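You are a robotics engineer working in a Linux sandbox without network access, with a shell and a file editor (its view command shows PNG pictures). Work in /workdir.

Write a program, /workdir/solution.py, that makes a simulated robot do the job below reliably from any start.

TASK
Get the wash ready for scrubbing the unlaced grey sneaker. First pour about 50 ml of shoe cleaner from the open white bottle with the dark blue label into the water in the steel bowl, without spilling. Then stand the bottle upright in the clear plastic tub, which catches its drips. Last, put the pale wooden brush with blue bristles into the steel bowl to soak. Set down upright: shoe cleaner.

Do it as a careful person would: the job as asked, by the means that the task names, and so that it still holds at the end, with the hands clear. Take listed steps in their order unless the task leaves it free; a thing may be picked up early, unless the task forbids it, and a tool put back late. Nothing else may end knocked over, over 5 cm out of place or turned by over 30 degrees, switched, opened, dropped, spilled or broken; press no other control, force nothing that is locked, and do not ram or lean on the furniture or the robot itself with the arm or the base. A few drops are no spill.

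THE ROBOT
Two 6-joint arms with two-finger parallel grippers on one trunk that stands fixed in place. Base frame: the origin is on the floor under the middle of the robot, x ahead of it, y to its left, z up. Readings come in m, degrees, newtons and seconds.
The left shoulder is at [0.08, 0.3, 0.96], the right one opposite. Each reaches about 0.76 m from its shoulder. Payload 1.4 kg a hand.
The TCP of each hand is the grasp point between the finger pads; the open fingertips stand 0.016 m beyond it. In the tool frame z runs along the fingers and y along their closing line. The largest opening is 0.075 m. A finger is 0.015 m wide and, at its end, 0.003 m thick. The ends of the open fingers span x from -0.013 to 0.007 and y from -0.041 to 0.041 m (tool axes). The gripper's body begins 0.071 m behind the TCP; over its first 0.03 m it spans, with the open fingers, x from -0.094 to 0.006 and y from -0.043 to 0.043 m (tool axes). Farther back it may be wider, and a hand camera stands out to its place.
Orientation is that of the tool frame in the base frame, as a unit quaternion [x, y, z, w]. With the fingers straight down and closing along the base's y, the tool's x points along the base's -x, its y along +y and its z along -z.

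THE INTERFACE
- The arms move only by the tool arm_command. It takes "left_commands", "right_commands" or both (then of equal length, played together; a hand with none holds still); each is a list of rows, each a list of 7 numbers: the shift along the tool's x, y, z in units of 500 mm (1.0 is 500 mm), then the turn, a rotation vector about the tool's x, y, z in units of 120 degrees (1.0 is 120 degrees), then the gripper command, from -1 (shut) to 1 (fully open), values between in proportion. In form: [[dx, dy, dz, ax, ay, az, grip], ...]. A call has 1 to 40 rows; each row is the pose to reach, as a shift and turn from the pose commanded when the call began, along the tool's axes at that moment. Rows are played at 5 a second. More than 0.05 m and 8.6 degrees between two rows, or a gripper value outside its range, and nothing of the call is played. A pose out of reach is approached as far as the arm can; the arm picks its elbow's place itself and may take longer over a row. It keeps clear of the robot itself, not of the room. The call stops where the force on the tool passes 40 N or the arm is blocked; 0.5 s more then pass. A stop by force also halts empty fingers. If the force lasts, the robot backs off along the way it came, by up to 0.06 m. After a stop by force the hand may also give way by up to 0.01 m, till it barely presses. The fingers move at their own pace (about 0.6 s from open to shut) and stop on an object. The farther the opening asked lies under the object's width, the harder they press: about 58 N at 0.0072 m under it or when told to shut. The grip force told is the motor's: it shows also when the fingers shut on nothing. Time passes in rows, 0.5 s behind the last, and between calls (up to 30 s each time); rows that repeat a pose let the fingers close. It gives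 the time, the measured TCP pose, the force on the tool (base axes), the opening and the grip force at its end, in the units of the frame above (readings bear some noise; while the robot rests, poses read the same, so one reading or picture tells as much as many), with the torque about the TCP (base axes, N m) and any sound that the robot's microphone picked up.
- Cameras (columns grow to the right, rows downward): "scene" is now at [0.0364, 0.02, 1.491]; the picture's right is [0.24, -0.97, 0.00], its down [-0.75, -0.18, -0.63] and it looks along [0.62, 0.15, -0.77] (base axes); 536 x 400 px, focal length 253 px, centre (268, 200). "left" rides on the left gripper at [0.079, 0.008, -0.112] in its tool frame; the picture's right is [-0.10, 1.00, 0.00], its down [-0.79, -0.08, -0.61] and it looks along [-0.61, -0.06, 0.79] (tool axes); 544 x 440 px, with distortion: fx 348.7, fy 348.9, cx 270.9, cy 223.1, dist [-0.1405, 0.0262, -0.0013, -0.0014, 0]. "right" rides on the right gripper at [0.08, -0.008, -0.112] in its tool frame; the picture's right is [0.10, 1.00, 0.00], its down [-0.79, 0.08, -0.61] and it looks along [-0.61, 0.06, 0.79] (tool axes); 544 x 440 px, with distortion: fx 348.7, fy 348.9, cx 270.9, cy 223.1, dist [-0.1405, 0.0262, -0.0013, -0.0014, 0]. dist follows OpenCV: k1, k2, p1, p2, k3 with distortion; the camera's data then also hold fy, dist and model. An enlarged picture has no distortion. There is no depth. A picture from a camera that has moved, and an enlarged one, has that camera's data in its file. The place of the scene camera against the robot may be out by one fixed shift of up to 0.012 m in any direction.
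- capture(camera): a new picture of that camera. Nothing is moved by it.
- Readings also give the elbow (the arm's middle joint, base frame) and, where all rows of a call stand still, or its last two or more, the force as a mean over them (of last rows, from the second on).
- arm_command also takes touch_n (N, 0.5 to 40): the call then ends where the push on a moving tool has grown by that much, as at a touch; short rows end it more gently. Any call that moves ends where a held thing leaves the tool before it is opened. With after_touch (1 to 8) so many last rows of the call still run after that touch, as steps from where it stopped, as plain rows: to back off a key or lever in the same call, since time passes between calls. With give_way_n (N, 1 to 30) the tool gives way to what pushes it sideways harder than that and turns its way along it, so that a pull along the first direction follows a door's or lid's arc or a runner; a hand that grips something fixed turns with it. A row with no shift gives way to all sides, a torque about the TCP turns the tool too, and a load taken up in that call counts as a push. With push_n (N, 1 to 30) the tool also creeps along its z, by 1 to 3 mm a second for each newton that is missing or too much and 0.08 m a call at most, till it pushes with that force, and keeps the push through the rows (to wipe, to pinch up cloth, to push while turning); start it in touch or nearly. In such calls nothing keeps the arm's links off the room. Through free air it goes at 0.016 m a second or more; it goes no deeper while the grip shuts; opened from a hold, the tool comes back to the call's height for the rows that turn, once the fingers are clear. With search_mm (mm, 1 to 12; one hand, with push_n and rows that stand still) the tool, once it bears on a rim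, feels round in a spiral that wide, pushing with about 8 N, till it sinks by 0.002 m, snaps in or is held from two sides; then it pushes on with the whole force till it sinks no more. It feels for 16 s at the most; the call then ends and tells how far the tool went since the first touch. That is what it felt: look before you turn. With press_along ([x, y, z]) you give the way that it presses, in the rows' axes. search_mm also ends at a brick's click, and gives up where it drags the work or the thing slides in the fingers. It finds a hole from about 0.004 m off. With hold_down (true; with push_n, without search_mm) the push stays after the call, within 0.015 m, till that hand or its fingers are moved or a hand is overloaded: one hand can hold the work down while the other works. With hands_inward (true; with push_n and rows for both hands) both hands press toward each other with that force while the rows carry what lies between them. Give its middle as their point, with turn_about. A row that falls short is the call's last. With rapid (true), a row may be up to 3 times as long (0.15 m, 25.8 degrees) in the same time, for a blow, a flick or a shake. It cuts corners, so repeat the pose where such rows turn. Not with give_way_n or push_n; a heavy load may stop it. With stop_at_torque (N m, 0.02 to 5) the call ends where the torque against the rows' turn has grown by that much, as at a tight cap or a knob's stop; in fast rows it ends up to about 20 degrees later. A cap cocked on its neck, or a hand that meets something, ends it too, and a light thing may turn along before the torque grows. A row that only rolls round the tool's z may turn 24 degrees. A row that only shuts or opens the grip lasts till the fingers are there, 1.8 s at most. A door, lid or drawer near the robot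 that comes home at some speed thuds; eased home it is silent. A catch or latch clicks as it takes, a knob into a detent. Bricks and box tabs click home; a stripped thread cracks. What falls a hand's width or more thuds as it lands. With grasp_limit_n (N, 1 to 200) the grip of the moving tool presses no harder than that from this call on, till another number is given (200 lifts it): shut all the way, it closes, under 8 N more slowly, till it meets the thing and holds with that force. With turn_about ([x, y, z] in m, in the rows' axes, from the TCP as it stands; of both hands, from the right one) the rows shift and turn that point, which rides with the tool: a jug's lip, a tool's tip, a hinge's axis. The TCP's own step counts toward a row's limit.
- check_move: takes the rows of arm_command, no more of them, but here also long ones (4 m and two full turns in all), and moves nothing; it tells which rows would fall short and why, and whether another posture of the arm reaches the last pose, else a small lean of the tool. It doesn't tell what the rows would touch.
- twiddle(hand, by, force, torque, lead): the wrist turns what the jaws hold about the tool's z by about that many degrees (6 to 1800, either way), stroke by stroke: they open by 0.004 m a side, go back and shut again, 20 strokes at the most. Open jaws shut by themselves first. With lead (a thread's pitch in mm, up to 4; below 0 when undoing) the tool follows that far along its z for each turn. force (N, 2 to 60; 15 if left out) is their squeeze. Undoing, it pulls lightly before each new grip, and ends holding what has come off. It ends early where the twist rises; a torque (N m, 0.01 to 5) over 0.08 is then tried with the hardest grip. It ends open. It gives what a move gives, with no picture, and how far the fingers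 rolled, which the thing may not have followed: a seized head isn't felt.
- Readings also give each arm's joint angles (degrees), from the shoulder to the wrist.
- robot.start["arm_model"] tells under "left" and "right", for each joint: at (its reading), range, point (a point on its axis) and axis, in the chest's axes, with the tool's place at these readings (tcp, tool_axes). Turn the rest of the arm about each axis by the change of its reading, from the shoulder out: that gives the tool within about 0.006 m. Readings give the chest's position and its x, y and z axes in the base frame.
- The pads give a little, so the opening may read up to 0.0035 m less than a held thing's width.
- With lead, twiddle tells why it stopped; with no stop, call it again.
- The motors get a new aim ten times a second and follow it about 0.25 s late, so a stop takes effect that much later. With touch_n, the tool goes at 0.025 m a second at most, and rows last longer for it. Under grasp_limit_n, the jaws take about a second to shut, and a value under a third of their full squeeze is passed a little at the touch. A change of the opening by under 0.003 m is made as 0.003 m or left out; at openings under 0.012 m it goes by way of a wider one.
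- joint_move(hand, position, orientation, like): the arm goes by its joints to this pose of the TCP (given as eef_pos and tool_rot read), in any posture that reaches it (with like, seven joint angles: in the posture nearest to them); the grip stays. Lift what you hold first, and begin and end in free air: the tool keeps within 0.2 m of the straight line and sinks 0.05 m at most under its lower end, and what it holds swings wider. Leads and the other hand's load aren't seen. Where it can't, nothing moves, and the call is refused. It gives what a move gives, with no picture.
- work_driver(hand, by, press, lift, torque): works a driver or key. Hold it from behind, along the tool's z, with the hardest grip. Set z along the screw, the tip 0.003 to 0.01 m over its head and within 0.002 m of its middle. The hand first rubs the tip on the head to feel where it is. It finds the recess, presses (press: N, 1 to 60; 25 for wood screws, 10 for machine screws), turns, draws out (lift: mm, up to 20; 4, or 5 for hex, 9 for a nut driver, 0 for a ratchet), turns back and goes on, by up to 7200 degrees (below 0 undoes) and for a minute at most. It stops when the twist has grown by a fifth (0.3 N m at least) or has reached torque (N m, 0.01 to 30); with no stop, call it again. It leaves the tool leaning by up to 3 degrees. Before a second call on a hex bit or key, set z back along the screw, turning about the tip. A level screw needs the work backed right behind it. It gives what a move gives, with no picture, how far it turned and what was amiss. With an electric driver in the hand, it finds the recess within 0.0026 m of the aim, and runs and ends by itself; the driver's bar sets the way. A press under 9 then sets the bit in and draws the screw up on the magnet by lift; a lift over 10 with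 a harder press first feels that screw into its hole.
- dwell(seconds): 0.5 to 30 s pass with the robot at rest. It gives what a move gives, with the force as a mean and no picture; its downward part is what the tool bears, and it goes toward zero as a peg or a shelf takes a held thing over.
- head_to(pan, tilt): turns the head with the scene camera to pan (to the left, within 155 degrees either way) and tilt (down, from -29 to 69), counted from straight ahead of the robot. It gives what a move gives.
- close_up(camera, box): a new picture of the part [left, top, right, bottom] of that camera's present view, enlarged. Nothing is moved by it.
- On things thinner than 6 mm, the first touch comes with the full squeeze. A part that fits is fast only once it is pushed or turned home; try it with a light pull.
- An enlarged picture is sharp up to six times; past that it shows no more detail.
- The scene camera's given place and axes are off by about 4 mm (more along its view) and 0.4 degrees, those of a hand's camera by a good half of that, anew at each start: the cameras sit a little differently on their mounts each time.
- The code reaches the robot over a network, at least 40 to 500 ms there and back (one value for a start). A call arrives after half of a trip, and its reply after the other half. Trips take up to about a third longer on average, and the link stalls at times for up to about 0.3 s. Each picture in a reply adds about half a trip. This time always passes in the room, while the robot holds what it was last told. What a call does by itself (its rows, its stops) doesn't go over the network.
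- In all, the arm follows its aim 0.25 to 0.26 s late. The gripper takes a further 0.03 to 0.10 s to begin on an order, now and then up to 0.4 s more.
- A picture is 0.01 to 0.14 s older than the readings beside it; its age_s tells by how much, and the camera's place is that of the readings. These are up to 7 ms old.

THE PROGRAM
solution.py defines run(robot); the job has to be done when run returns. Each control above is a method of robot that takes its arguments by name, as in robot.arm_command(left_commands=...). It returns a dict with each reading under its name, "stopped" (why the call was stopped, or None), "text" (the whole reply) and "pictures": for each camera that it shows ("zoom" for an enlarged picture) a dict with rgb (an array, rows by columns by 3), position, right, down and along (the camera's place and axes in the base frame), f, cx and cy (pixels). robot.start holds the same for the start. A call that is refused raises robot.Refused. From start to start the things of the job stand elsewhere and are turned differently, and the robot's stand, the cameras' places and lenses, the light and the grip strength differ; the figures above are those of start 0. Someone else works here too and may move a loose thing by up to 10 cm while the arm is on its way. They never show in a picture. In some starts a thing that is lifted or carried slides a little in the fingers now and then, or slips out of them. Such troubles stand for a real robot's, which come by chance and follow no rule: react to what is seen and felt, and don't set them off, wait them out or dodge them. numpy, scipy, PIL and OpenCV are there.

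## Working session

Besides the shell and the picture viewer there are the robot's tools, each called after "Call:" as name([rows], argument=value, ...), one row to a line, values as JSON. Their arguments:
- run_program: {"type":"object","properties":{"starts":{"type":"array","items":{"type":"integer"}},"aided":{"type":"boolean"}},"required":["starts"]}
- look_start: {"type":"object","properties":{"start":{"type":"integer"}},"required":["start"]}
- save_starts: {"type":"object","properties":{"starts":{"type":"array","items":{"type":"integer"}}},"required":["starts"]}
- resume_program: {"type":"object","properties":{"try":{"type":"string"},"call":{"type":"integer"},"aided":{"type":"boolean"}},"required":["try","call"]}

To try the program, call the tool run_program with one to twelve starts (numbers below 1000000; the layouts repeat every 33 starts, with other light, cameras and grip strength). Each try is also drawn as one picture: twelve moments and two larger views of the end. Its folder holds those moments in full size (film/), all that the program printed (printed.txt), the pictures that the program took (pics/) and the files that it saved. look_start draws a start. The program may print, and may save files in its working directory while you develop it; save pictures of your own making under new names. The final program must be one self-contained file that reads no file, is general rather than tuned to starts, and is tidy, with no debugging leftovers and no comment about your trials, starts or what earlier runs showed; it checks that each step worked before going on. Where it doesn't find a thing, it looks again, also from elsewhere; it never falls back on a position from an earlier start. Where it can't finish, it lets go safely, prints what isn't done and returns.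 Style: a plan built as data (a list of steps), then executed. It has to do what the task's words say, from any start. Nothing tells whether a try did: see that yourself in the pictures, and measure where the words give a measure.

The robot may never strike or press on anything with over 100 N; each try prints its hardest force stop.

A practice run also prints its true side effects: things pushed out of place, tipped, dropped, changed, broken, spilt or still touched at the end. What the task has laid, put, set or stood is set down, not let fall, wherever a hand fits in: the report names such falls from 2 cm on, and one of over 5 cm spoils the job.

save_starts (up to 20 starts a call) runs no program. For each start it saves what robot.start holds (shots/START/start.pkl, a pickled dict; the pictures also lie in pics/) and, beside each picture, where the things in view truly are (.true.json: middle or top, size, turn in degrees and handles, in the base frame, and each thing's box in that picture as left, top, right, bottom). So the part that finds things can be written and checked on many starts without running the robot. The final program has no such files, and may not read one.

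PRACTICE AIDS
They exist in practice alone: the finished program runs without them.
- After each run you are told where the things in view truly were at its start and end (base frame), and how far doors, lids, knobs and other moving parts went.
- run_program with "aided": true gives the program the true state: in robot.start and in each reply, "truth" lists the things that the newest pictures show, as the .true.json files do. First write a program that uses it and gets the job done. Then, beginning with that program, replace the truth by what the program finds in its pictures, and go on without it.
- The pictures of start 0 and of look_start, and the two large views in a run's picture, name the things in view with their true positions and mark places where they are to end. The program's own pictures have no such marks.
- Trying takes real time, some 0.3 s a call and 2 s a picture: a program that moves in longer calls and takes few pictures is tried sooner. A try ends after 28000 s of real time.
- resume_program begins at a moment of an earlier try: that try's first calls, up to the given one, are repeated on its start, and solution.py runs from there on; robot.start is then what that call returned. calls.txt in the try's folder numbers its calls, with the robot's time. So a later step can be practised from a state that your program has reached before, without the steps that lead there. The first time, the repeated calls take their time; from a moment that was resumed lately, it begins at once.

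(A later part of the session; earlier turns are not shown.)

View /workdir/pics/a.png

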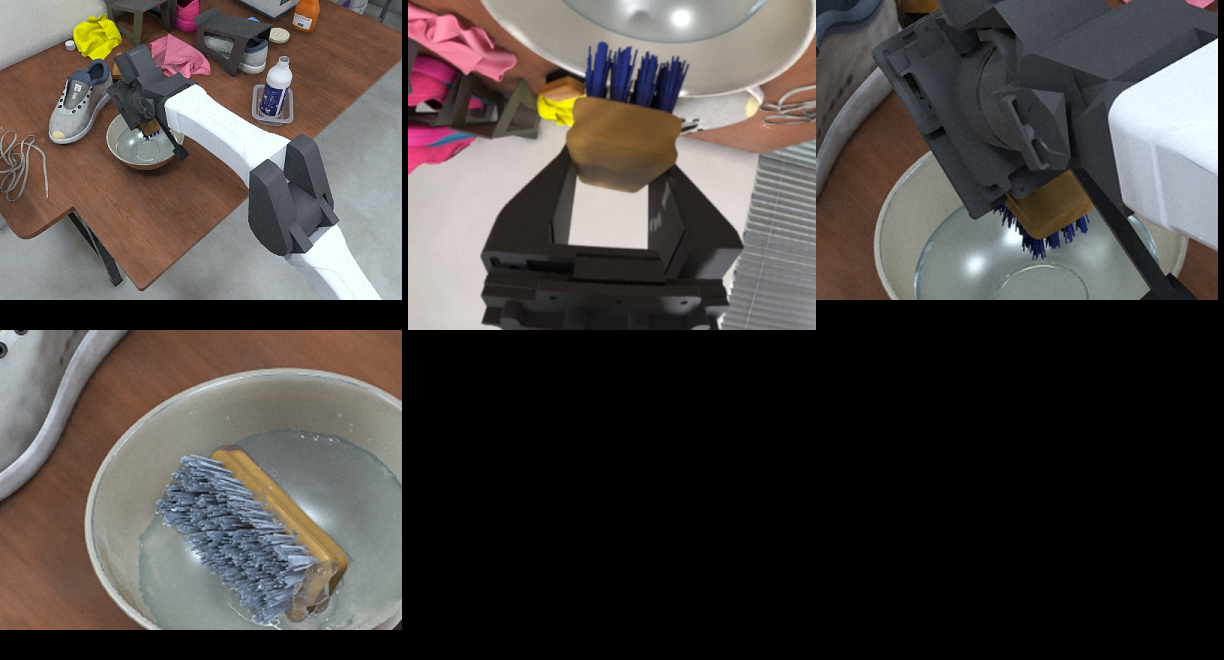

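```bash
cd /workdir; wc -l src/*.py dev/*.py; cat src/a_geom.py src/b_vision.py
```

```text
    87 src/a_geom.py
   351 src/b_vision.py
   276 src/c_arm.py
   156 src/d_eyes.py
   191 src/e_plan.py
   326 src/f_job.py
    45 dev/base.py
    11 dev/data.py
    22 dev/e1.py
    38 dev/e2.py
    23 dev/e3.py
    20 dev/e4.py
    21 dev/e5.py
    32 dev/e6.py
    19 dev/e7.py
    21 dev/elbow.py
    17 dev/f1.py
    20 dev/f2.py
     8 dev/f3.py
    11 dev/f4.py
    10 dev/f5.py
    19 dev/f6.py
    20 dev/g1.py
    16 dev/g2.py
    16 dev/lib.py
    55 dev/log.py
     3 dev/nopour.py
    25 dev/p1.py
    20 dev/p2.py
    14 dev/r1.py
     9 dev/r10.py
    22 dev/r2.py
    11 dev/r3.py
    19 dev/r4.py
    12 dev/r5.py
    17 dev/r6.py
    10 dev/r7.py
    10 dev/r7v.py
     5 dev/r8.py
     7 dev/r9.py
    22 dev/replay.py
    15 dev/v1.py
    31 dev/v2.py
    33 dev/v3.py
    50 dev/vis.py
    18 dev/w1.py
    21 dev/w2.py
  2205 total
"""Pour shoe cleaner into the bowl, stand the bottle in the tub, and put the brush in to soak."""
from collections import namedtuple
from itertools import product

import cv2
import numpy as np
from scipy.spatial.transform import Rotation

UP = np.array([0.0, 0.0, 1.0])


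class Trouble(Exception):
    """A step could not be carried out."""


# ---------------------------------------------------------------- geometry

def turn(vector):
    """Rotation matrix of a rotation vector (radians)."""
    return cv2.Rodrigues(np.asarray(vector, float))[0]


def turn_between(start, end):
    """Rotation vector, in base axes, that takes one orientation to another."""
    return Rotation.from_matrix(end @ start.T).as_rotvec()


def yawed(degrees):
    return turn(np.radians(degrees) * UP)


def unit(vector):
    return vector / np.maximum(np.linalg.norm(vector, axis=-1, keepdims=True), 1e-12)


def heading(degrees):
    """Level unit vector(s) at an azimuth."""
    angle = np.radians(degrees)
    return np.stack([np.cos(angle), np.sin(angle), 0.0 * angle], -1)


def azimuth(vector):
    return np.degrees(np.arctan2(vector[1], vector[0]))


def at_height(point, z):
    return np.array([point[0], point[1], z])


def apart(one, other):
    """Level distance between two points."""
    return float(np.hypot(one[0] - other[0], one[1] - other[1]))


def tool_axes(towards, pitch, lean=0.0):
    """Fingers pointing to an azimuth and pitched down, then leant about that azimuth."""
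    across = heading(towards + 90.0)
    along = heading(towards) * np.cos(np.radians(pitch)) - UP * np.sin(np.radians(pitch))
    return turn(np.radians(lean) * heading(towards)) @ np.c_[np.cross(across, along), across, along]


def eased(count):
    """Fractions of a way, starting and ending gently."""
    return (1.0 - np.cos(np.pi * np.arange(1, count + 1) / count)) / 2.0


def solid(out, above):
    """Distance from a prism, given the distances beyond its side and its top; below 0 inside."""
    return np.hypot(np.maximum(out, 0.0), np.maximum(above, 0.0)) + np.minimum(np.maximum(out, above), 0.0)


def box_distance(points, yaw, length, width):
    """Level distance of points from a rectangle about the origin; below 0 inside."""
    along, across = (np.abs(points[..., :2] @ heading(yaw + angle)[:2]) for angle in (0.0, 90.0))
    return solid(along - length / 2, across - width / 2)


def placed_balls(balls, origin, rot):
    """Balls (x, y, z, radius) taken from their own frame to the one it is placed in."""
    return np.c_[balls[:, :3] @ rot.T + origin, balls[:, 3]]


def in_sight(eye, points, balls):
    """Which points no ball hides from the eye."""
    rays, centres = points - eye, balls[:, :3] - eye
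    nearest = np.clip(rays @ centres.T / (rays ** 2).sum(1)[:, None], 0.0, 1.0)
    return (np.linalg.norm(nearest[..., None] * rays[:, None] - centres, axis=-1) > balls[:, 3]).all(1)


# ---------------------------------------------------------------- pictures

TABLE = 0.75
PALE, BLUE, LIGHT = np.eye(3)

Fit = namedtuple("Fit", "x doubt seen fits")    # parameters, their covariance, and which points are in view and agree


def ramp(values, low, high):
    return np.clip((values - low) / (high - low), 0.0, 1.0)


class Picture:
    """A picture as three shades against the table's wood: paleness (not red), blueness and light.

    shift and rot correct the camera's given place.
    """

    def __init__(self, data, shift, rot=np.eye(3)):
        self.eye = rot @ data["position"] + shift
        self.axes = unit(np.array([data["right"], data["down"], data["along"]])) @ rot.T
        self.focal = np.array([data["f"], data.get("fy", data["f"])])
        self.centre = np.array([data["cx"], data["cy"]])
        self.dist = data.get("dist", [0.0] * 5)
        smooth = cv2.GaussianBlur(np.asarray(data["rgb"], np.float32), (0, 0), 0.8)
        red, green, blue = cv2.split(np.log(smooth + 8.0))
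        self.shades = cv2.merge([green - red, blue - green, green])
        wood = (np.abs(red - green - 0.42) < 0.18) & (np.abs(green - blue - 0.28) < 0.2)
        self.shades -= np.median(self.shades[wood], 0) if wood.any() else np.float32([-0.42, -0.28, 4.6])

    def project(self, points):
        x, y, z = np.moveaxis((points - self.eye) @ self.axes.T, -1, 0)
        x, y = np.clip([x, y] / np.maximum(z, 1e-3), -3.0, 3.0)
        k1, k2, p1, p2, _ = self.dist
        r = x * x + y * y
        grown = 1.0 + r * (k1 + r * k2)
        bent = [x * grown + 2 * p1 * x * y + p2 * (r + 2 * x * x), y * grown + p1 * (r + 2 * y * y) + 2 * p2 * x * y]
        return np.stack(bent, -1) * self.focal + self.centre

    def shows(self, pixels):
        return ((pixels > 2) & (pixels < np.array(self.shades.shape[1::-1]) - 3)).all(-1)

    def sample(self, pixels):
        return cv2.remap(self.shades, np.float32(pixels), None, cv2.INTER_LINEAR, borderMode=cv2.BORDER_REPLICATE)

    def normals(self, edges):
        """Pixels of edge points, and the normals there toward the richer side."""
        pixels = self.project(edges)
        along = unit(pixels[:, 1] - pixels[:, 0])
        return pixels[:, 0], np.c_[along[:, 1], -along[:, 0]]


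def curve(points, mix, kept=slice(None)):
    """Edge points along a line that has more of a mix of shades on its left.

    Each row holds a point, a point just farther along the line, and the mix.
    """
    further = points + 1e-4 * unit(np.gradient(points, axis=0))
    return np.stack([points, further, np.broadcast_to(mix, points.shape)], 1)[kept]


def arc(radius, height, middle, half, count):
    return radius * heading(np.linspace(middle - half, middle + half, count)) + height * UP


def rounded_box(length, width, corner, height):
    """Anticlockwise outline of a rectangle with round corners, in even steps."""
    corners = [heading(np.linspace(0, 90, 8) + 90 * i) * corner
               + [x * (length / 2 - corner), y * (width / 2 - corner), height]
               for i, (x, y) in enumerate([(1, 1), (-1, 1), (-1, -1), (1, -1)])]
    line = np.vstack(corners + [corners[0][:1]])
    run = np.r_[0.0, np.cumsum(np.linalg.norm(np.diff(line, axis=0), axis=1))]
    return np.stack([np.interp(np.linspace(0, run[-1], 70, endpoint=False), run, axis) for axis in line.T], 1)


def contrast(differences, mixes):
    """How much shades rise in the way of their mixes; for a mix of zero, how much they change at all."""
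    change = np.linalg.norm(differences * [0.5, 0.5, 0.3], axis=-1)
    return np.where(mixes.any(-1), (differences * mixes).sum(-1), change)


def best_shift(picture, pixels, normals, mixes, reach):
    """The shift of a whole outline, in pixels, that puts most of it on edges."""
    seen = picture.shows(pixels)
    if not seen.any():
        return np.zeros(2)
    pixels, normals, mixes = pixels[seen], normals[seen], mixes[seen]
    steps = np.arange(-reach, reach + 1.0, 2.0)
    shifts = np.stack(np.meshgrid(steps, steps), -1).reshape(-1, 1, 2)
    rise = contrast(picture.sample(pixels + shifts + 3 * normals) - picture.sample(pixels + shifts - 3 * normals), mixes)
    score = np.clip(rise / 0.25, -0.3, 1.0).mean(1) - 0.05 * (shifts[:, 0] ** 2).sum(1) / reach ** 2
    return shifts[np.argmax(score), 0]


def nearest_edges(picture, pixels, normals, mixes, reach):
    """For each point, how far along its normal the strongest edge lies, and whether there is one."""
    steps = np.arange(-reach - 1.0, reach + 1.01, 0.5)
    profile = picture.sample(pixels[:, None] + steps[:, None] * normals[:, None])
    rise, steps = contrast(profile[:, 4:] - profile[:, :-4], mixes[:, None]), steps[2:-2]
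    best = np.argmax(rise[:, 1:-1] * (1.0 - 0.4 * (steps[1:-1] / reach) ** 2), 1) + 1
    before, peak, after = (rise[np.arange(len(best)), best + k] for k in (-1, 0, 1))
    offsets = steps[best] + 0.25 * np.clip((before - after) / np.minimum(before - 2 * peak + after, -1e-9), -1, 1)
    return offsets, (peak > 0.025) & (peak >= np.maximum(before, after))


def descend(picture, placed, mixes, state, search, reaches):
    """Move parameters of unit prior to where the model's edges lie on the nearest ones in the picture."""
    for reach in [None] * bool(search) + list(reaches):
        pixels, normals = picture.normals(placed(state))
        seen = picture.shows(pixels)
        if reach is None:
            offsets, found = normals @ best_shift(picture, pixels, normals, mixes, search), True
            scales = [10.0 * search]
        else:
            offsets, found = nearest_edges(picture, pixels, normals, mixes, reach)
            scales = np.geomspace(reach, max(1.0, reach / 5.0), 6)
        slopes = np.stack([((picture.project(placed(state + nudge)[:, 0]) - pixels) * normals).sum(1) / 0.01
                           for nudge in 0.01 * np.eye(len(state))], 1)
        change = np.zeros(len(state))
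        for scale in scales:
            weights = (seen & found) / (1.0 + ((offsets - slopes @ change) / scale) ** 2) ** 2 / 6.0
            information = slopes.T @ (weights[:, None] * slopes) + np.eye(len(state))
            change = np.linalg.solve(information, slopes.T @ (weights * offsets) - state)
        state = state + change
    return Fit(state, np.linalg.inv(information), seen, seen & found & (np.abs(offsets - slopes @ change) < 1.5))


def fit_edges(picture, placed, mixes, doubt, search=0, reaches=(8, 5, 3), restarts=0):
    """Find the parameters that lay a model's edges on those of the picture.

    placed(x) gives the edge points for parameters x, whose prior is 0 with covariance doubt.
    With search, the outline is first shifted as a whole by up to so many pixels.
    With restarts, so many draws from the prior are tried as well.
    """
    root = np.linalg.cholesky(doubt)
    starts = np.vstack([np.zeros(len(root)), np.random.default_rng(0).normal(size=(restarts, len(root)))])
    best = max((descend(picture, lambda state: placed(root @ state), mixes, start, search, reaches) for start in starts),
               key=lambda fit: fit.fits.sum() - fit.x @ fit.x)
    return best._replace(x=root @ best.x, doubt=root @ best.doubt @ root.T)


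# ---------------------------------------------------------------- the things

CELL = 0.003
GRID = np.stack(np.meshgrid(np.arange(0.2, 1.0, CELL), np.arange(-0.52, 0.45, CELL), [TABLE], indexing="ij"), -1)[:, :, 0]
PATCH = np.stack(np.meshgrid(*[np.arange(-40, 41) * CELL] * 2, indexing="ij"), -1)


def from_above(picture, height):
    """The three shades over the table's grid, for what lies at this height above it."""
    pixels = picture.project(GRID + height * UP)
    return cv2.split(picture.sample(pixels) * np.float32(picture.shows(pixels))[..., None])


def mean_over(values, region):
    """Mean of a map over a region of PATCH round each cell."""
    return cv2.filter2D(np.float32(values), -1, np.float32(region / region.sum()))


class Thing:
    """Something of known shape on the table. foot is the middle of its underside."""

    name, height, span, yaws = "", 0.0, 0.0, [0.0]
    balls = np.zeros((0, 4))

    def __init__(self):
        self.foot, self.yaw = None, 0.0

    def outline(self, eye):
        """Edges in the thing's own frame, as seen from a point of that frame."""
        raise NotImplementedError

    def likeness(self, picture):
        """For each of yaws, how much each cell of the grid looks like the thing."""
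        raise NotImplementedError

    def distance(self, points):
        """Distance of points from the thing's surface."""
        raise NotImplementedError

    def genuine(self, picture, foot, yaw):
        """Whether what has the thing's outline here is the thing, and not a look-alike."""
        return True

    def edges(self, eye, foot, rot, screens):
        """Edge points about the foot in base axes that no screen hides, their mixes, and their share of all."""
        edges = self.outline(rot.T @ (eye - foot))
        shown = in_sight(eye, edges[:, 0] @ rot.T + foot, screens)
        return edges[shown, :2] @ rot.T, edges[shown, 2], shown.mean()

    def candidates(self, picture):
        """The likeliest feet and yaws; for a thing that had a place, only those near it."""
        scores = np.array(self.likeness(picture))
        if self.foot is not None:
            scores[:, np.linalg.norm(GRID - self.foot, axis=-1) > 0.13] = -1.0
        for _ in range(3):
            yaw, *cell = np.unravel_index(np.argmax(scores), scores.shape)
            foot = GRID[tuple(cell)]
            yield foot, self.yaws[yaw]
            scores[:, np.linalg.norm(GRID - foot, axis=-1) < 0.04] = -1.0

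    def fit(self, picture, foot, yaw, screens, search=40, height_doubt=0.003):
        """Foot and yaw refined on a picture; None unless enough of the outline is seen and agrees."""
        doubt = np.diag([0.02, 0.02, height_doubt, 0.15 if len(self.yaws) > 1 else 1e-6]) ** 2
        for search, reaches in ((search, (12, 8, 5)), (0, (5, 3, 3))):
            edges, mixes, shown = self.edges(picture.eye, foot, yawed(yaw), screens)
            if shown < 0.25:
                return None
            x, _, seen, fits = fit_edges(picture, lambda x: edges @ turn(x[3] * UP).T + foot + x[:3],
                                         mixes, doubt, search, reaches)
            foot, yaw = foot + x[:3], yaw + np.degrees(x[3])
        return (foot, yaw) if fits.sum() > 0.55 * seen.sum() and shown * fits.mean() > 0.22 else None


class Bottle(Thing):
    name, height, span = "shoe cleaner bottle", 0.188, 0.24
    radius, neck_radius, label = 0.0313, 0.0124, (0.017, 0.1167)
    profile = np.array([[0.008, 0.0313], [0.134, 0.0313], [0.140, 0.030], [0.150, 0.0243], [0.160, 0.0174]])
    balls = np.array([[0.0, 0.0, height, 0.031] for height in np.linspace(0.03, 0.128, 6)] + [[0.0, 0.0, 0.174, 0.016]]
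                     + [[*(0.024 * heading(angle) + 0.007 * UP), 0.008] for angle in range(0, 360, 45)])
    weight, centre = 2.5, 0.07 * UP

    def outline(self, eye):
        towards, distance = azimuth(eye), np.hypot(*eye[:2])
        high = eye[2] > self.height    # only then is it the table that the flanks stand against
        white, navy = high * (0.7 * PALE + 0.3 * LIGHT), high * 0.5 * (PALE + BLUE)
        heights = np.r_[np.linspace(0.02, 0.11, 22), np.linspace(0.12, 0.156, 10)]
        radii = np.interp(heights, *self.profile.T)
        grazing = (radii - np.gradient(radii, heights) * (heights - eye[2])) / distance
        flank = np.degrees(np.arccos(np.clip(grazing, -0.8, 0.8)))
        mix = np.where(heights[:, None] < self.label[1], navy, white)
        parts = [curve(arc(self.radius, self.label[1], towards, 62, 24), 0.5 * (LIGHT - BLUE)),
                 curve(arc(self.radius, self.label[0], towards, 62, 14), 0.5 * (BLUE - LIGHT)),
                 curve(arc(self.radius - 0.001, 0.004, towards, 62, 18), white),
                 curve(arc(self.neck_radius, self.height, towards + 180 * high, 70, 8), white)]
        for side in (1, -1):
            body = radii[:, None] * heading(towards + side * flank) + heights[:, None] * UP
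            neck = self.neck_radius * heading(towards + side * 88.0) + np.linspace(0.174, 0.185, 4)[:, None] * UP
            parts += [curve(body, side * mix, np.abs(grazing) < 0.8), curve(neck, side * white)]
        return np.vstack(parts)

    def likeness(self, picture):
        reach = np.linalg.norm(PATCH, axis=-1)
        pale, blue, _ = np.moveaxis([from_above(picture, height) for height in (0.02, 0.04, 0.06)], 1, 0)
        navy = (ramp(blue, 0.4, 0.65) * ramp(pale, 0.15, 0.3)).mean(0)
        pale, _, light = np.moveaxis([from_above(picture, height) for height in (0.11, 0.13)], 1, 0)
        white = (ramp(pale, 0.15, 0.3) * ramp(light, 0.1, 0.5)).mean(0)
        return [mean_over(navy, reach < 0.028) * mean_over(white, reach < 0.022)]

    def distance(self, points):
        out, up = np.linalg.norm((points - self.foot)[:, :2], axis=1), points[:, 2] - self.foot[2]
        return np.minimum(solid(out - self.radius, up - 0.148), solid(out - 0.016, up - self.height))


class Bowl(Thing):
    name, height, span, radius = "steel bowl", 0.085, 0.24, 0.0954
    level = 0.04    # of the water
    wall = np.array([[0.04, 0.002], [0.051, 0.009], [0.062, 0.02], [0.075, 0.04], [0.084, 0.057], [0.094, 0.085]])

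    def outline(self, eye):
        return curve(arc(self.radius, self.height, 0.0, 178.0, 90), PALE)

    def likeness(self, picture):
        reach = np.linalg.norm(PATCH, axis=-1)
        pale, _, light = from_above(picture, self.height)
        grey = ramp(pale, 0.15, 0.3) * ramp(light, -0.2, 0.1)
        return [mean_over(grey, np.abs(reach - 0.075) < 0.016) - mean_over(grey, np.abs(reach - 0.106) < 0.008)]

    def radius_at(self, height):
        return np.interp(height, self.wall[:, 1], self.wall[:, 0])

    def distance(self, points):
        out, up = np.linalg.norm((points - self.foot)[:, :2], axis=1), points[:, 2] - self.foot[2]
        heights = np.linspace(self.wall[0, 1], self.height, 30)
        return np.hypot(out[:, None] - self.radius_at(heights), up[:, None] - heights).min(1) - 0.002

    def water(self, picture, foot, screens):
        """Millilitres of water, from where its edge meets the far wall; None if that is not seen."""
        rim = curve(arc(1.0, 0.0, azimuth(foot - picture.eye), 105.0, 150), PALE + BLUE)

        def edge(x):
            return rim[:, :2] * self.radius_at(self.level + x[0]) + foot + (self.level + x[0]) * UP

        rim = rim[in_sight(picture.eye, edge([0.0])[:, 0], screens)]
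        if len(rim) < 30:
            return None
        x, _, _, fits = fit_edges(picture, edge, rim[:, 2], np.array([[0.01 ** 2]]), 0, (20, 12, 8, 5, 3, 3))
        if fits.mean() < 0.4:
            return None
        self.level += x[0]
        return 1e6 * np.pi * np.mean(self.radius_at(np.linspace(0.0, self.level, 200)) ** 2) * self.level


class Tub(Thing):
    name, height, span, yaws = "plastic tub", 0.041, 0.2, np.arange(0.0, 180.0, 10.0)
    length, width, flange = 0.142, 0.112, 0.0114

    def outline(self, eye):
        mix = 0.7 * PALE + 0.3 * LIGHT
        inner = rounded_box(self.length - 2 * self.flange, self.width - 2 * self.flange, 0.0163, self.height)
        return np.vstack([curve(rounded_box(self.length, self.width, 0.022, self.height), mix), curve(inner, -mix)])

    def likeness(self, picture):
        pale = ramp(from_above(picture, self.height)[0], 0.0, 0.3)
        scores = []
        for yaw in self.yaws:
            out = box_distance(PATCH, yaw, self.length - 0.04, self.width - 0.04) - 0.02
            flange, outside, inside = (mean_over(pale, np.abs(out - at) < 0.005) for at in (-0.005, 0.009, -0.02))
            scores.append(flange - np.maximum(outside, inside))
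        return scores

    def distance(self, points):
        return solid(box_distance(points - self.foot, self.yaw, self.length, self.width),
                     points[:, 2] - self.foot[2] - self.height)


class Brush(Thing):
    name, height, span, yaws = "brush", 0.044, 0.17, np.arange(0.0, 180.0, 10.0)
    length, width, block = 0.098, 0.041, 0.018
    balls = np.array([[x, 0.0, 0.022, 0.022] for x in (-0.028, 0.0, 0.028)]
                     + [[x, y, z, 0.007] for x, y, z in product((-0.042, 0.042), (-0.0135, 0.0135), (0.007, 0.037))])
    weight, centre = 0.5, 0.03 * UP

    def outline(self, eye):
        top = rounded_box(self.length, self.width, 0.008, self.height - 0.001)
        facing = (np.cross(np.gradient(top, axis=0), UP) * (eye - top)).sum(1) > 0.0
        mix = 0.5 * (LIGHT - BLUE)
        return np.vstack([curve(top, mix, ~facing), curve(top - (self.block - 0.002) * UP, mix, facing)])

    def likeness(self, picture):
        pale, blue, light = from_above(picture, self.height - 0.004)
        wood = ramp(-blue, 0.1, 0.22) * ramp(light, 0.15, 0.4) * ramp(-pale, -0.36, -0.28)
        _, blue, light = from_above(picture, 0.005)
        bristles = mean_over(ramp(blue, 0.5, 0.8) * ramp(-light, 0.0, 0.4), np.linalg.norm(PATCH, axis=-1) < 0.06)
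        outs = [box_distance(PATCH, yaw, self.length, self.width) for yaw in self.yaws]
        return [(mean_over(wood, out < 0.0) - mean_over(wood, np.abs(out - 0.014) < 0.008))
                * (0.3 + 0.7 * ramp(bristles, 0.0, 0.02)) for out in outs]

    def genuine(self, picture, foot, yaw):
        bristles = rounded_box(self.length - 0.008, self.width - 0.006, 0.008, 0.007) @ yawed(yaw).T + foot
        return (picture.sample(picture.project(bristles)[None])[0] @ BLUE > 0.6).mean() > 0.05

    def floats_in(self, bowl, picture):
        """Whether the brush's wood or bristles show on the water."""
        surface = np.vstack([arc(radius, 0.06, 0.0, 178.0, 60) for radius in np.linspace(0.01, 0.06, 11)]) + bowl.foot
        blue = picture.sample(picture.project(surface)[None])[0] @ BLUE
        return ((blue < -0.12) | (blue > 0.6)).mean() > 0.12

    distance = Tub.distance
```

```bash
cd /workdir; cat src/c_arm.py src/d_eyes.py
```

```text
# ---------------------------------------------------------------- the arms

JOINTS = [0, 1, 3, 4, 5, 6]
SHOULDER, ELBOW, ROLL = np.eye(6)[[1, 2, 5]]
BEND = np.array([0.0, -0.5, 1.0, -0.5, 0.0, 0.0])                    # draws the hand in, keeping its height and pitch
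ROLL_AXIS = np.array([-0.044, 0.0, 0.0])
MOTOR_GIVE = 1.0 / np.array([80.0, 80.0, 80.0, 10.0, 10.0, 10.0])    # rad per N m
LINK_GIVE = np.array([0.002, 0.002, 0.002, 0.008, 0.008, 0.008])     # rad per N m
FRICTION = np.radians([0.2, 0.75, 0.55, 0.6, 0.15, 0.15])            # half dead band
OFFSET_DOUBT = np.r_[np.radians([1.0, 1.5, 1.0, 1.3, 1.6, 2.2]), 0.008, 0.008, 0.004]
OFFSET_DRIFT = np.r_[np.radians([0.12, 0.15, 0.15, 0.3, 0.3, 0.3]), 0.0005, 0.0005, 0.0005]
STRAIGHTEST_ELBOW = np.radians(33.0)                                 # any straighter, and the hand strays from its readings
WIDEST = 0.075

# The hand as balls (x, y, z, radius) in tool axes; a finger's y counts from its pad.
FINGER = np.array([[0.0, 0.002, 0.008, 0.009], [-0.006, 0.003, -0.008, 0.012], [-0.01, 0.006, -0.027, 0.016],
                   [0.0, 0.011, -0.052, 0.015], [-0.028, 0.011, -0.05, 0.015], [-0.054, 0.011, -0.058, 0.014],
                   [-0.078, 0.011, -0.064, 0.014]])
PALM = np.array([[x, y, -0.088, 0.021] for x, y in product((-0.012, -0.044, -0.076), (-0.027, 0.0, 0.027))]
                + [[-0.044, 0.0, -0.115, 0.04], [-0.044, 0.0, -0.15, 0.038]])
CAMERA = np.array([[0.02, 0.0, -0.115, 0.01], [0.038, 0.0, -0.117, 0.01], [0.056, 0.0, -0.119, 0.01],
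                   [0.088, 0.0, -0.122, 0.022]])

Hold = namedtuple("Hold", "thing foot rot width")    # a thing's pose in tool axes, and the fingers' opening


class Link:
    """The robot's controls, with the newest readings kept."""

    def __init__(self, robot):
        self.robot = robot
        self.readings = robot.start

    def call(self, control, **arguments):
        try:
            reply = getattr(self.robot, control)(**arguments)
        except self.robot.Refused as refusal:
            raise Trouble(f"{control} was refused: {refusal}") from refusal
        if "time" in reply:
            self.readings = reply
        return reply


class Arm:
    """One soft arm.

    Three sets of joint angles are told apart: those commanded, those the motors read
    (behind the command by friction and load), and those of the links (off the readings by
    flex and by offsets that the hand's camera measures). Poses given and returned are the links'.
    """

    def __init__(self, link, side):
        self.link, self.side = link, side
        start = link.robot.start
        model, chest = start["arm_model"][side], np.array(start["chest position"])
        self.home = np.radians(model["at"])[JOINTS]
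        self.limits = np.radians(model["range"])[JOINTS] + np.radians([3.0, -3.0])
        self.limits[2, 0] = STRAIGHTEST_ELBOW
        self.pivots = np.array(model["point"])[JOINTS] + chest
        self.axes = unit(np.array(model["axis"])[JOINTS])
        self.home_tcp = np.array(model["tcp"]) + chest
        self.home_rot = Rotation.from_matrix(np.array(model["tool_axes"]).T).as_matrix()
        self.base = at_height(self.pivots[0], 0.0)
        self.command, self.grip, self.hold = self.home.copy(), 1.0, None
        self.adrift = self.among_things = False
        self.offsets = np.zeros(9)    # of each joint, then of the base against the scene camera
        self.offset_doubt = np.diag(OFFSET_DOUBT ** 2)
        self.lag = np.r_[0.0, FRICTION, np.zeros(6)]    # load in N, each joint's friction, each joint's bias
        self.lag_doubt = np.diag(np.r_[0.0, 0.25 * FRICTION, 0.5 * FRICTION] ** 2)

    # readings

    def read(self, name):
        return self.link.readings[f"{self.side}_{name}"]

    @property
    def motors(self):
        return np.radians(self.read("joint angles"))[JOINTS]

    @property
    def joints(self):
        return self.motors + self.offsets[:6] + LINK_GIVE * self.lag[0] * self.levers(self.motors)

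    @property
    def pose(self):
        return self.chain(self.joints)[:2]

    @property
    def gripping(self):
        return self.hold is not None and self.read("width") > self.hold.width - 0.012

    # shape

    def chain(self, joints):
        """TCP, tool axes, joint points and joint axes at these angles."""
        rot, shift = np.eye(3), self.offsets[6:]
        pivots, axes = np.empty((6, 3)), np.empty((6, 3))
        for i in range(6):
            pivots[i], axes[i] = rot @ self.pivots[i] + shift, rot @ self.axes[i]
            rot = rot @ turn(self.axes[i] * (joints[i] - self.home[i]))
            shift = pivots[i] - rot @ self.pivots[i]
        return rot @ self.home_tcp + shift, rot @ self.home_rot, pivots, axes

    def solve(self, tcp, rot, joints=None):
        """Link angles for a pose, near the given ones; None if out of reach."""
        joints, worst = self.home if joints is None else joints, np.inf
        for count in range(30):
            now, now_rot, pivots, axes = self.chain(joints)
            miss = np.r_[tcp - now, 0.3 * cv2.Rodrigues(rot @ now_rot.T)[0].ravel()]
            if np.linalg.norm(miss) < 1e-4:
                return joints
            if count > 6 and np.linalg.norm(miss) > 0.97 * worst:
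                break
            worst = np.linalg.norm(miss)
            jacobian = np.vstack([np.cross(axes, now - pivots).T, 0.3 * axes.T])
            step = jacobian.T @ np.linalg.solve(jacobian @ jacobian.T + 1e-6 * np.eye(6), miss)
            joints = np.clip(joints + step * min(1.0, 0.5 / np.abs(step).max()), *self.limits.T)
        return None

    def allowed(self, joints):
        """The nearest angles within the limits."""
        return np.clip(joints + BEND * max(0.0, STRAIGHTEST_ELBOW - joints @ ELBOW), *self.limits.T)

    def bearing(self, point):
        """Azimuth of a point from this arm's base."""
        return azimuth(point - self.base)

    def balls(self, joints, opening=WIDEST, camera=True):
        """The hand and forearm as balls in the base frame."""
        tcp, rot, pivots, _ = self.chain(joints)
        finger = FINGER + [0.0, opening / 2, 0.0, 0.0]
        hand = np.vstack([finger, finger * [1, -1, 1, 1], PALM] + [CAMERA] * camera)
        links = np.vstack([np.linspace(pivots[2], pivots[3], 6), pivots[4]])
        return np.vstack([placed_balls(hand, tcp, rot), np.c_[links, np.full(7, 0.05)]])

    def held_pose(self, joints, hold=None):
        """Foot and axes of a held thing."""
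        hold, (tcp, rot) = hold or self.hold, self.chain(joints)[:2]
        return tcp + rot @ hold.foot, rot @ hold.rot

    def clearance(self, path, things, hold=None, opening=WIDEST):
        """The least gap along a path between the arm, with what it holds, and the things or the table."""
        balls = np.vstack([self.balls(joints, hold.width if hold else opening) for joints in path])
        gap = (balls[:, 2] - balls[:, 3]).min() - TABLE
        if hold:
            balls = np.vstack([balls] + [placed_balls(hold.thing.balls, *self.held_pose(j, hold)) for j in path])
        return min([gap] + [(thing.distance(balls[:, :3]) - balls[:, 3]).min() for thing in things])

    def path_through(self, poses, joints=None, step=0.015):
        """Link angles along straight lines through poses, from the first of them; None if out of reach."""
        path = [self.solve(*poses[0], joints)]
        for (begin, begin_rot), (end, end_rot) in zip(poses, poses[1:]):
            spin = turn_between(begin_rot, end_rot)
            for part in eased(int(1.3 * max(np.linalg.norm(end - begin), 0.25 * np.linalg.norm(spin)) / step) + 2):
                if path[-1] is None:
                    return None
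                path.append(self.solve(begin + (end - begin) * part, turn(spin * part) @ begin_rot, path[-1]))
        return None if path[-1] is None else path

    # the motors' lag

    def levers(self, joints):
        """Torque on each joint of one newton of load."""
        if self.hold is None:
            return np.zeros(6)
        tcp, rot, pivots, axes = self.chain(joints)
        centre = tcp + rot @ (self.hold.foot + self.hold.rot @ self.hold.thing.centre)
        return (np.cross(centre - pivots, -UP) * axes).sum(1)

    def expect_load(self, weight, doubt=0.0):
        self.lag[0] = weight
        self.lag_doubt[0, :] = self.lag_doubt[:, 0] = 0.0
        self.lag_doubt[0, 0] = doubt ** 2

    def lag_terms(self, motors, ways):
        return np.c_[MOTOR_GIVE * self.levers(motors), -np.diag(ways), np.eye(6)]

    def resting(self, motors):
        """The command that bears the load at these angles and strains against nothing else."""
        return motors - self.lag_terms(motors, np.zeros(6)) @ self.lag

    def learn_lag(self, terms, seen):
        """Kalman update of the lag from the joints that have just moved."""
        moved = np.diag(terms[:, 1:7]) != 0
        terms, seen = terms[moved], seen[moved]
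        self.lag_doubt[7:, 7:] += np.diag((0.15 * FRICTION) ** 2)
        loose = 0.005 * BEND[moved] / np.sin(max(0.1, self.motors @ ELBOW - 0.24))    # a pose fixes a straight arm's bend poorly
        noise = np.diag((0.12 * FRICTION[moved] + 0.001) ** 2) + np.outer(loose, loose)
        gain = self.lag_doubt @ terms.T @ np.linalg.inv(terms @ self.lag_doubt @ terms.T + noise)
        self.lag += gain @ (seen - terms @ self.lag)
        self.lag_doubt -= gain @ terms @ self.lag_doubt

    # moving

    def send(self, commands):
        """Play commanded joint angles as rows."""
        steps, last = [], self.command
        for command in commands:
            (a, rot_a), (b, rot_b) = self.chain(last)[:2], self.chain(command)[:2]
            parts = 1 + int(max(np.linalg.norm(b - a) / 0.046, np.linalg.norm(turn_between(rot_a, rot_b)) / 0.14))
            steps += [last + (command - last) * (k + 1) / parts for k in range(parts)]
            last = command
        for chunk in np.array_split(np.array(steps), (len(steps) + 39) // 40):
            origin, frame = self.chain(self.command)[:2]
            rows = []
            for command in chunk:
                tcp, rot = self.chain(command)[:2]
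                rows.append([*map(float, frame.T @ (tcp - origin) / 0.5),
                             *map(float, frame.T @ turn_between(frame, rot) / np.radians(120.0)), self.grip])
            stopped = self.link.call("arm_command", **{f"{self.side}_commands": rows})["stopped"]
            self.command = chunk[-1]
            if stopped:
                self.command, self.adrift = self.motors, True
                raise Trouble(f"the {self.side} arm was stopped: {stopped}")

    def follow(self, path, free=True):
        """Go through link angles, leading each motor by its expected lag.

        The last row drops the lead for friction, so that the joints rest without strain.
        Only a move through free air teaches anything about the lag.
        """
        commands, ways, turning = [], np.zeros(6), self.motors
        for joints in path:
            motors = joints - self.offsets[:6] - LINK_GIVE * self.lag[0] * self.levers(joints)
            going = np.abs(motors - turning) > 0.001
            ways = np.where(going, np.sign(motors - turning), ways)
            turning = np.where(going, motors, turning)
            terms = self.lag_terms(motors, ways)
            commands.append(motors - terms @ self.lag)
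        self.send(commands + [commands[-1]] * 2 + [self.resting(motors)])
        if free:
            self.learn_lag(terms, self.motors - commands[-1])

    def reaching(self, *poses, step=0.015):
        """Link angles from here along straight lines through poses."""
        joints = self.allowed(self.joints)
        path = self.path_through([self.chain(joints)[:2], *poses], joints, step)
        if path is None:
            raise Trouble(f"the {self.side} arm cannot reach there")
        return path[1:]

    def move(self, *poses, speed=0.12, free=True):
        self.follow(self.reaching(*poses, step=speed / 5.0), free)

    def settle(self, tcp, rot, within, speed=0.06):
        """Go to a pose, and correct while the hand has come to rest too far from it."""
        for _ in range(3):
            if np.linalg.norm(self.pose[0] - tcp) > within:
                self.move((tcp, rot), speed=speed)

    def travel(self, goal, things):
        """Swing the empty hand to link angles, raising the shoulder as far as the things in between need."""
        start = self.joints
        parts = eased(int(np.abs(goal - start).max() / 0.075) + 4)
        paths = [[start + (goal - start) * part - SHOULDER * lift * np.sin(np.pi * part) for part in parts]
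                 for lift in np.radians([0.0, 6.0, 12.0, 20.0, 30.0])]
        self.follow(max(paths, key=lambda path: min(self.clearance(path, things), 0.05)))

    def resume(self):
        """After a stop the commanded pose is unknown; an absolute move on the spot fixes it."""
        self.command, self.adrift = self.allowed(self.resting(self.motors)), False
        tcp, rot = self.chain(self.command)[:2]
        self.link.call("joint_move", hand=self.side, position=list(map(float, tcp - self.offsets[6:])),
                       orientation=list(map(float, Rotation.from_matrix(rot).as_quat())), like=self.read("joint angles"))

    def set_opening(self, opening):
        self.grip = float(2.0 * opening / WIDEST - 1.0)
        self.send([self.command] * 5)

    def unload(self, tcp, rot):
        """Head for a pose while ceasing to bear the load, which so sinks onto what is under it."""
        motors = self.reaching((tcp, rot))[-1] - self.offsets[:6]
        self.expect_load(0.0)
        self.send([*np.linspace(self.command, self.resting(motors), 9)[1:], self.resting(motors)])


# ---------------------------------------------------------------- seeing

WORK_AREA, WORK_SPAN = np.array([0.57, -0.02, TABLE + 0.05]), 0.74


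class Eyes:
    """Keeps the places of the things, and the arms' offsets, in step with the cameras."""

    def __init__(self, link, arms, things):
        self.link, self.arms, self.things = link, arms, things
        self.view, self.raised = None, 0.0
        self.bare = np.zeros(GRID.shape[:2], bool)

    @property
    def standing(self):
        """The things that have been found and are in no hand."""
        held = [arm.hold.thing for arm in self.arms if arm.hold]
        return [thing for thing in self.things if thing.foot is not None and thing not in held]

    def screens(self, thing, looking=None):
        """Balls for all that may hide a thing."""
        balls = [arm.balls(arm.joints, arm.read("width"), arm is not looking) for arm in self.arms]
        balls += [placed_balls(arm.hold.thing.balls, *arm.held_pose(arm.joints))
                  for arm in self.arms if arm.hold and arm.hold.thing is not thing]
        balls += [placed_balls(other.balls, other.foot, yawed(other.yaw)) for other in self.standing if other is not thing]
        return np.vstack(balls)

    # the scene camera

    def face(self, pan):
        self.link.call("head_to", pan=pan, tilt=50.0)
        self.view = Picture(self.link.call("capture", camera="scene")["pictures"]["scene"], np.zeros(3))

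    def zoom(self, centre, span):
        """An enlarged picture, span metres high, round a point."""
        centre, size = centre - self.raised * UP, np.array(self.view.shades.shape[1::-1], float)
        half = size / 2 * min(1.0, self.view.focal[1] * span / ((centre - self.view.eye) @ self.view.axes[2]) / size[1])
        middle = np.clip(self.view.project(centre), half, size - half)
        reply = self.link.call("close_up", camera="scene", box=list(map(float, [*(middle - half), *(middle + half)])))
        return Picture(reply["pictures"]["zoom"], self.raised * UP)

    def close_look(self, thing, foot):
        return self.zoom(foot + thing.height / 2 * UP, thing.span)

    def calibrate(self, ruler):
        """Correct the scene camera's height from how large a thing of known size looks."""
        for foot, yaw in ruler.candidates(self.zoom(WORK_AREA, WORK_SPAN)):
            found = ruler.fit(self.close_look(ruler, foot), foot, yaw, self.screens(ruler), height_doubt=0.02)
            if found:
                self.raised += TABLE - found[0][2]
                return

    def locate(self, thing, picture):
        """Search a picture for a thing, and measure the likely places in close-ups."""
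        for foot, yaw in thing.candidates(picture):
            close = self.close_look(thing, foot)
            found = thing.fit(close, foot, yaw, self.screens(thing))
            if found and thing.genuine(close, *found):
                thing.foot, thing.yaw = at_height(found[0], TABLE), found[1]
                return True
        return False

    def survey(self, things):
        """Look whether things are still where they were, and find those that are not; returns the latter.

        A thing that should show but does not is left without a place.
        """
        wide, changed = self.zoom(WORK_AREA, WORK_SPAN), []
        pale, blue, light = from_above(wide, 0.0)
        self.bare |= (np.abs(pale) < 0.13) & (np.abs(blue) < 0.15) & (np.abs(light) < 0.6) & wide.shows(wide.project(GRID))
        for thing in things:
            foot, yaw, screens = thing.foot, thing.yaw, self.screens(thing)
            found = foot is not None and thing.fit(wide, foot, yaw, screens, search=16)
            if found and apart(found[0], foot) < 0.007 and abs(found[1] - yaw) < 6.0:
                continue
            if not self.locate(thing, wide) and foot is not None and thing.edges(wide.eye, foot, yawed(yaw), screens)[2] > 0.6:
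                thing.foot = None
            if foot is None or thing.foot is None or apart(thing.foot, foot) > 0.012:
                changed.append(thing)
        return changed

    def water(self, bowl):
        """Millilitres in the bowl, or None if they cannot be read where the bowl should be."""
        picture, screens = self.zoom(bowl.foot + 0.06 * UP, 0.21), self.screens(bowl)
        found = bowl.fit(picture, bowl.foot, 0.0, screens, height_doubt=0.02)
        return bowl.water(picture, found[0], screens) if found and apart(found[0], bowl.foot) < 0.015 else None

    def watch(self, arm):
        """Correct the arm's offsets from where the thing in its hand is seen, if it is."""
        joints, thing = arm.joints, arm.hold.thing
        foot, rot = arm.held_pose(joints)
        picture = self.close_look(thing, foot)
        edges, mixes, shown = thing.edges(picture.eye, foot, rot, self.screens(thing))

        def placed(x):
            new_foot, new_rot = arm.held_pose(joints + x[:6])
            return edges @ rot @ new_rot.T + new_foot + x[6:]

        if shown > 0.3:
            doubt = arm.offset_doubt + np.diag((0.3 * OFFSET_DOUBT) ** 2)
            fit = fit_edges(picture, placed, mixes, doubt, 30, (12, 8, 5, 3, 3))
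            if fit.fits.mean() > 0.5:
                arm.offsets, arm.offset_doubt = arm.offsets + fit.x, fit.doubt

    # the hands' cameras

    def through_hand(self, arm):
        tcp, rot = arm.pose
        rot = rot @ Rotation.from_quat(arm.read("tool_rot")).as_matrix().T
        return Picture(self.link.call("capture", camera=arm.side)["pictures"][arm.side], tcp - rot @ arm.read("eef_pos"), rot)

    def sight(self, arm, target):
        """Correct the arm's offsets and the target's place from its camera; False if the target is not there."""
        picture, things, joints, (seen_from, seen_rot) = self.through_hand(arm), self.standing, arm.joints, arm.pose
        parts = [thing.edges(picture.eye, thing.foot, yawed(thing.yaw), self.screens(thing, arm)) for thing in things]
        edges, mixes = np.vstack([part[0] for part in parts]), np.vstack([part[1] for part in parts])
        owner = np.repeat(np.arange(len(things)), [len(part[0]) for part in parts])
        points, swing = edges + np.array([thing.foot for thing in things])[owner, None], np.cross(UP, edges)
        own = owner == things.index(target)

        def placed(x):
            tcp, rot = arm.chain(joints + x[:6])[:2]
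            slack = x[9:].reshape(-1, 4)[owner, None]
            return (points + slack[..., :3] + slack[..., 3:] * swing - tcp - x[6:9]) @ rot @ seen_rot.T + seen_from

        for drift in (OFFSET_DRIFT, 0.6 * OFFSET_DOUBT):
            doubt = np.diag(np.r_[drift, [0.002, 0.002, 0.001, 0.015] * len(things)] ** 2)
            doubt[:9, :9] += arm.offset_doubt
            x, known, seen, fits = fit_edges(picture, placed, mixes, doubt, 60, (16, 12, 8, 5, 3, 3), restarts=7)
            if fits[own].sum() >= max(20, 0.4 * seen[own].sum()) and x @ np.linalg.solve(doubt, x) < 35.0:
                break
        else:
            return False
        arm.offsets, arm.offset_doubt = arm.offsets + x[:9], known[:9, :9]
        slack = x[9:].reshape(-1, 4)[things.index(target)]
        target.foot, target.yaw = target.foot + slack[:3], target.yaw + np.degrees(slack[3])
        return True

    def sight_held(self, arm):
        """Measure how a held thing lies between the pads: as it did, or else slid and pivoted."""
        picture, hold, (tcp, rot) = self.through_hand(arm), arm.hold, arm.pose
        foot, held_rot = arm.held_pose(arm.joints)
        edges, mixes, _ = hold.thing.edges(picture.eye, foot, held_rot, self.screens(hold.thing, arm))
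        points = (edges + foot - tcp) @ rot

        def placed(x):
            return (points @ turn(x[3:]).T + x[:3]) @ rot.T + tcp

        still = fit_edges(picture, placed, mixes, np.diag([0.002, 0.001, 0.002, 0.01, 0.012, 0.01]) ** 2, 10, (8, 5, 3, 3))
        slid = fit_edges(picture, placed, mixes, np.diag([0.008, 0.002, 0.005, 0.02, 0.1, 0.02]) ** 2,
                         60, (16, 12, 8, 5, 3, 3), restarts=7)
        x, _, seen, fits = slid if slid.fits.sum() > 1.3 * still.fits.sum() else still
        if fits.sum() > max(15, 0.4 * seen.sum()):
            arm.hold = hold._replace(foot=turn(x[3:]) @ hold.foot + x[:3], rot=turn(x[3:]) @ hold.rot)
```

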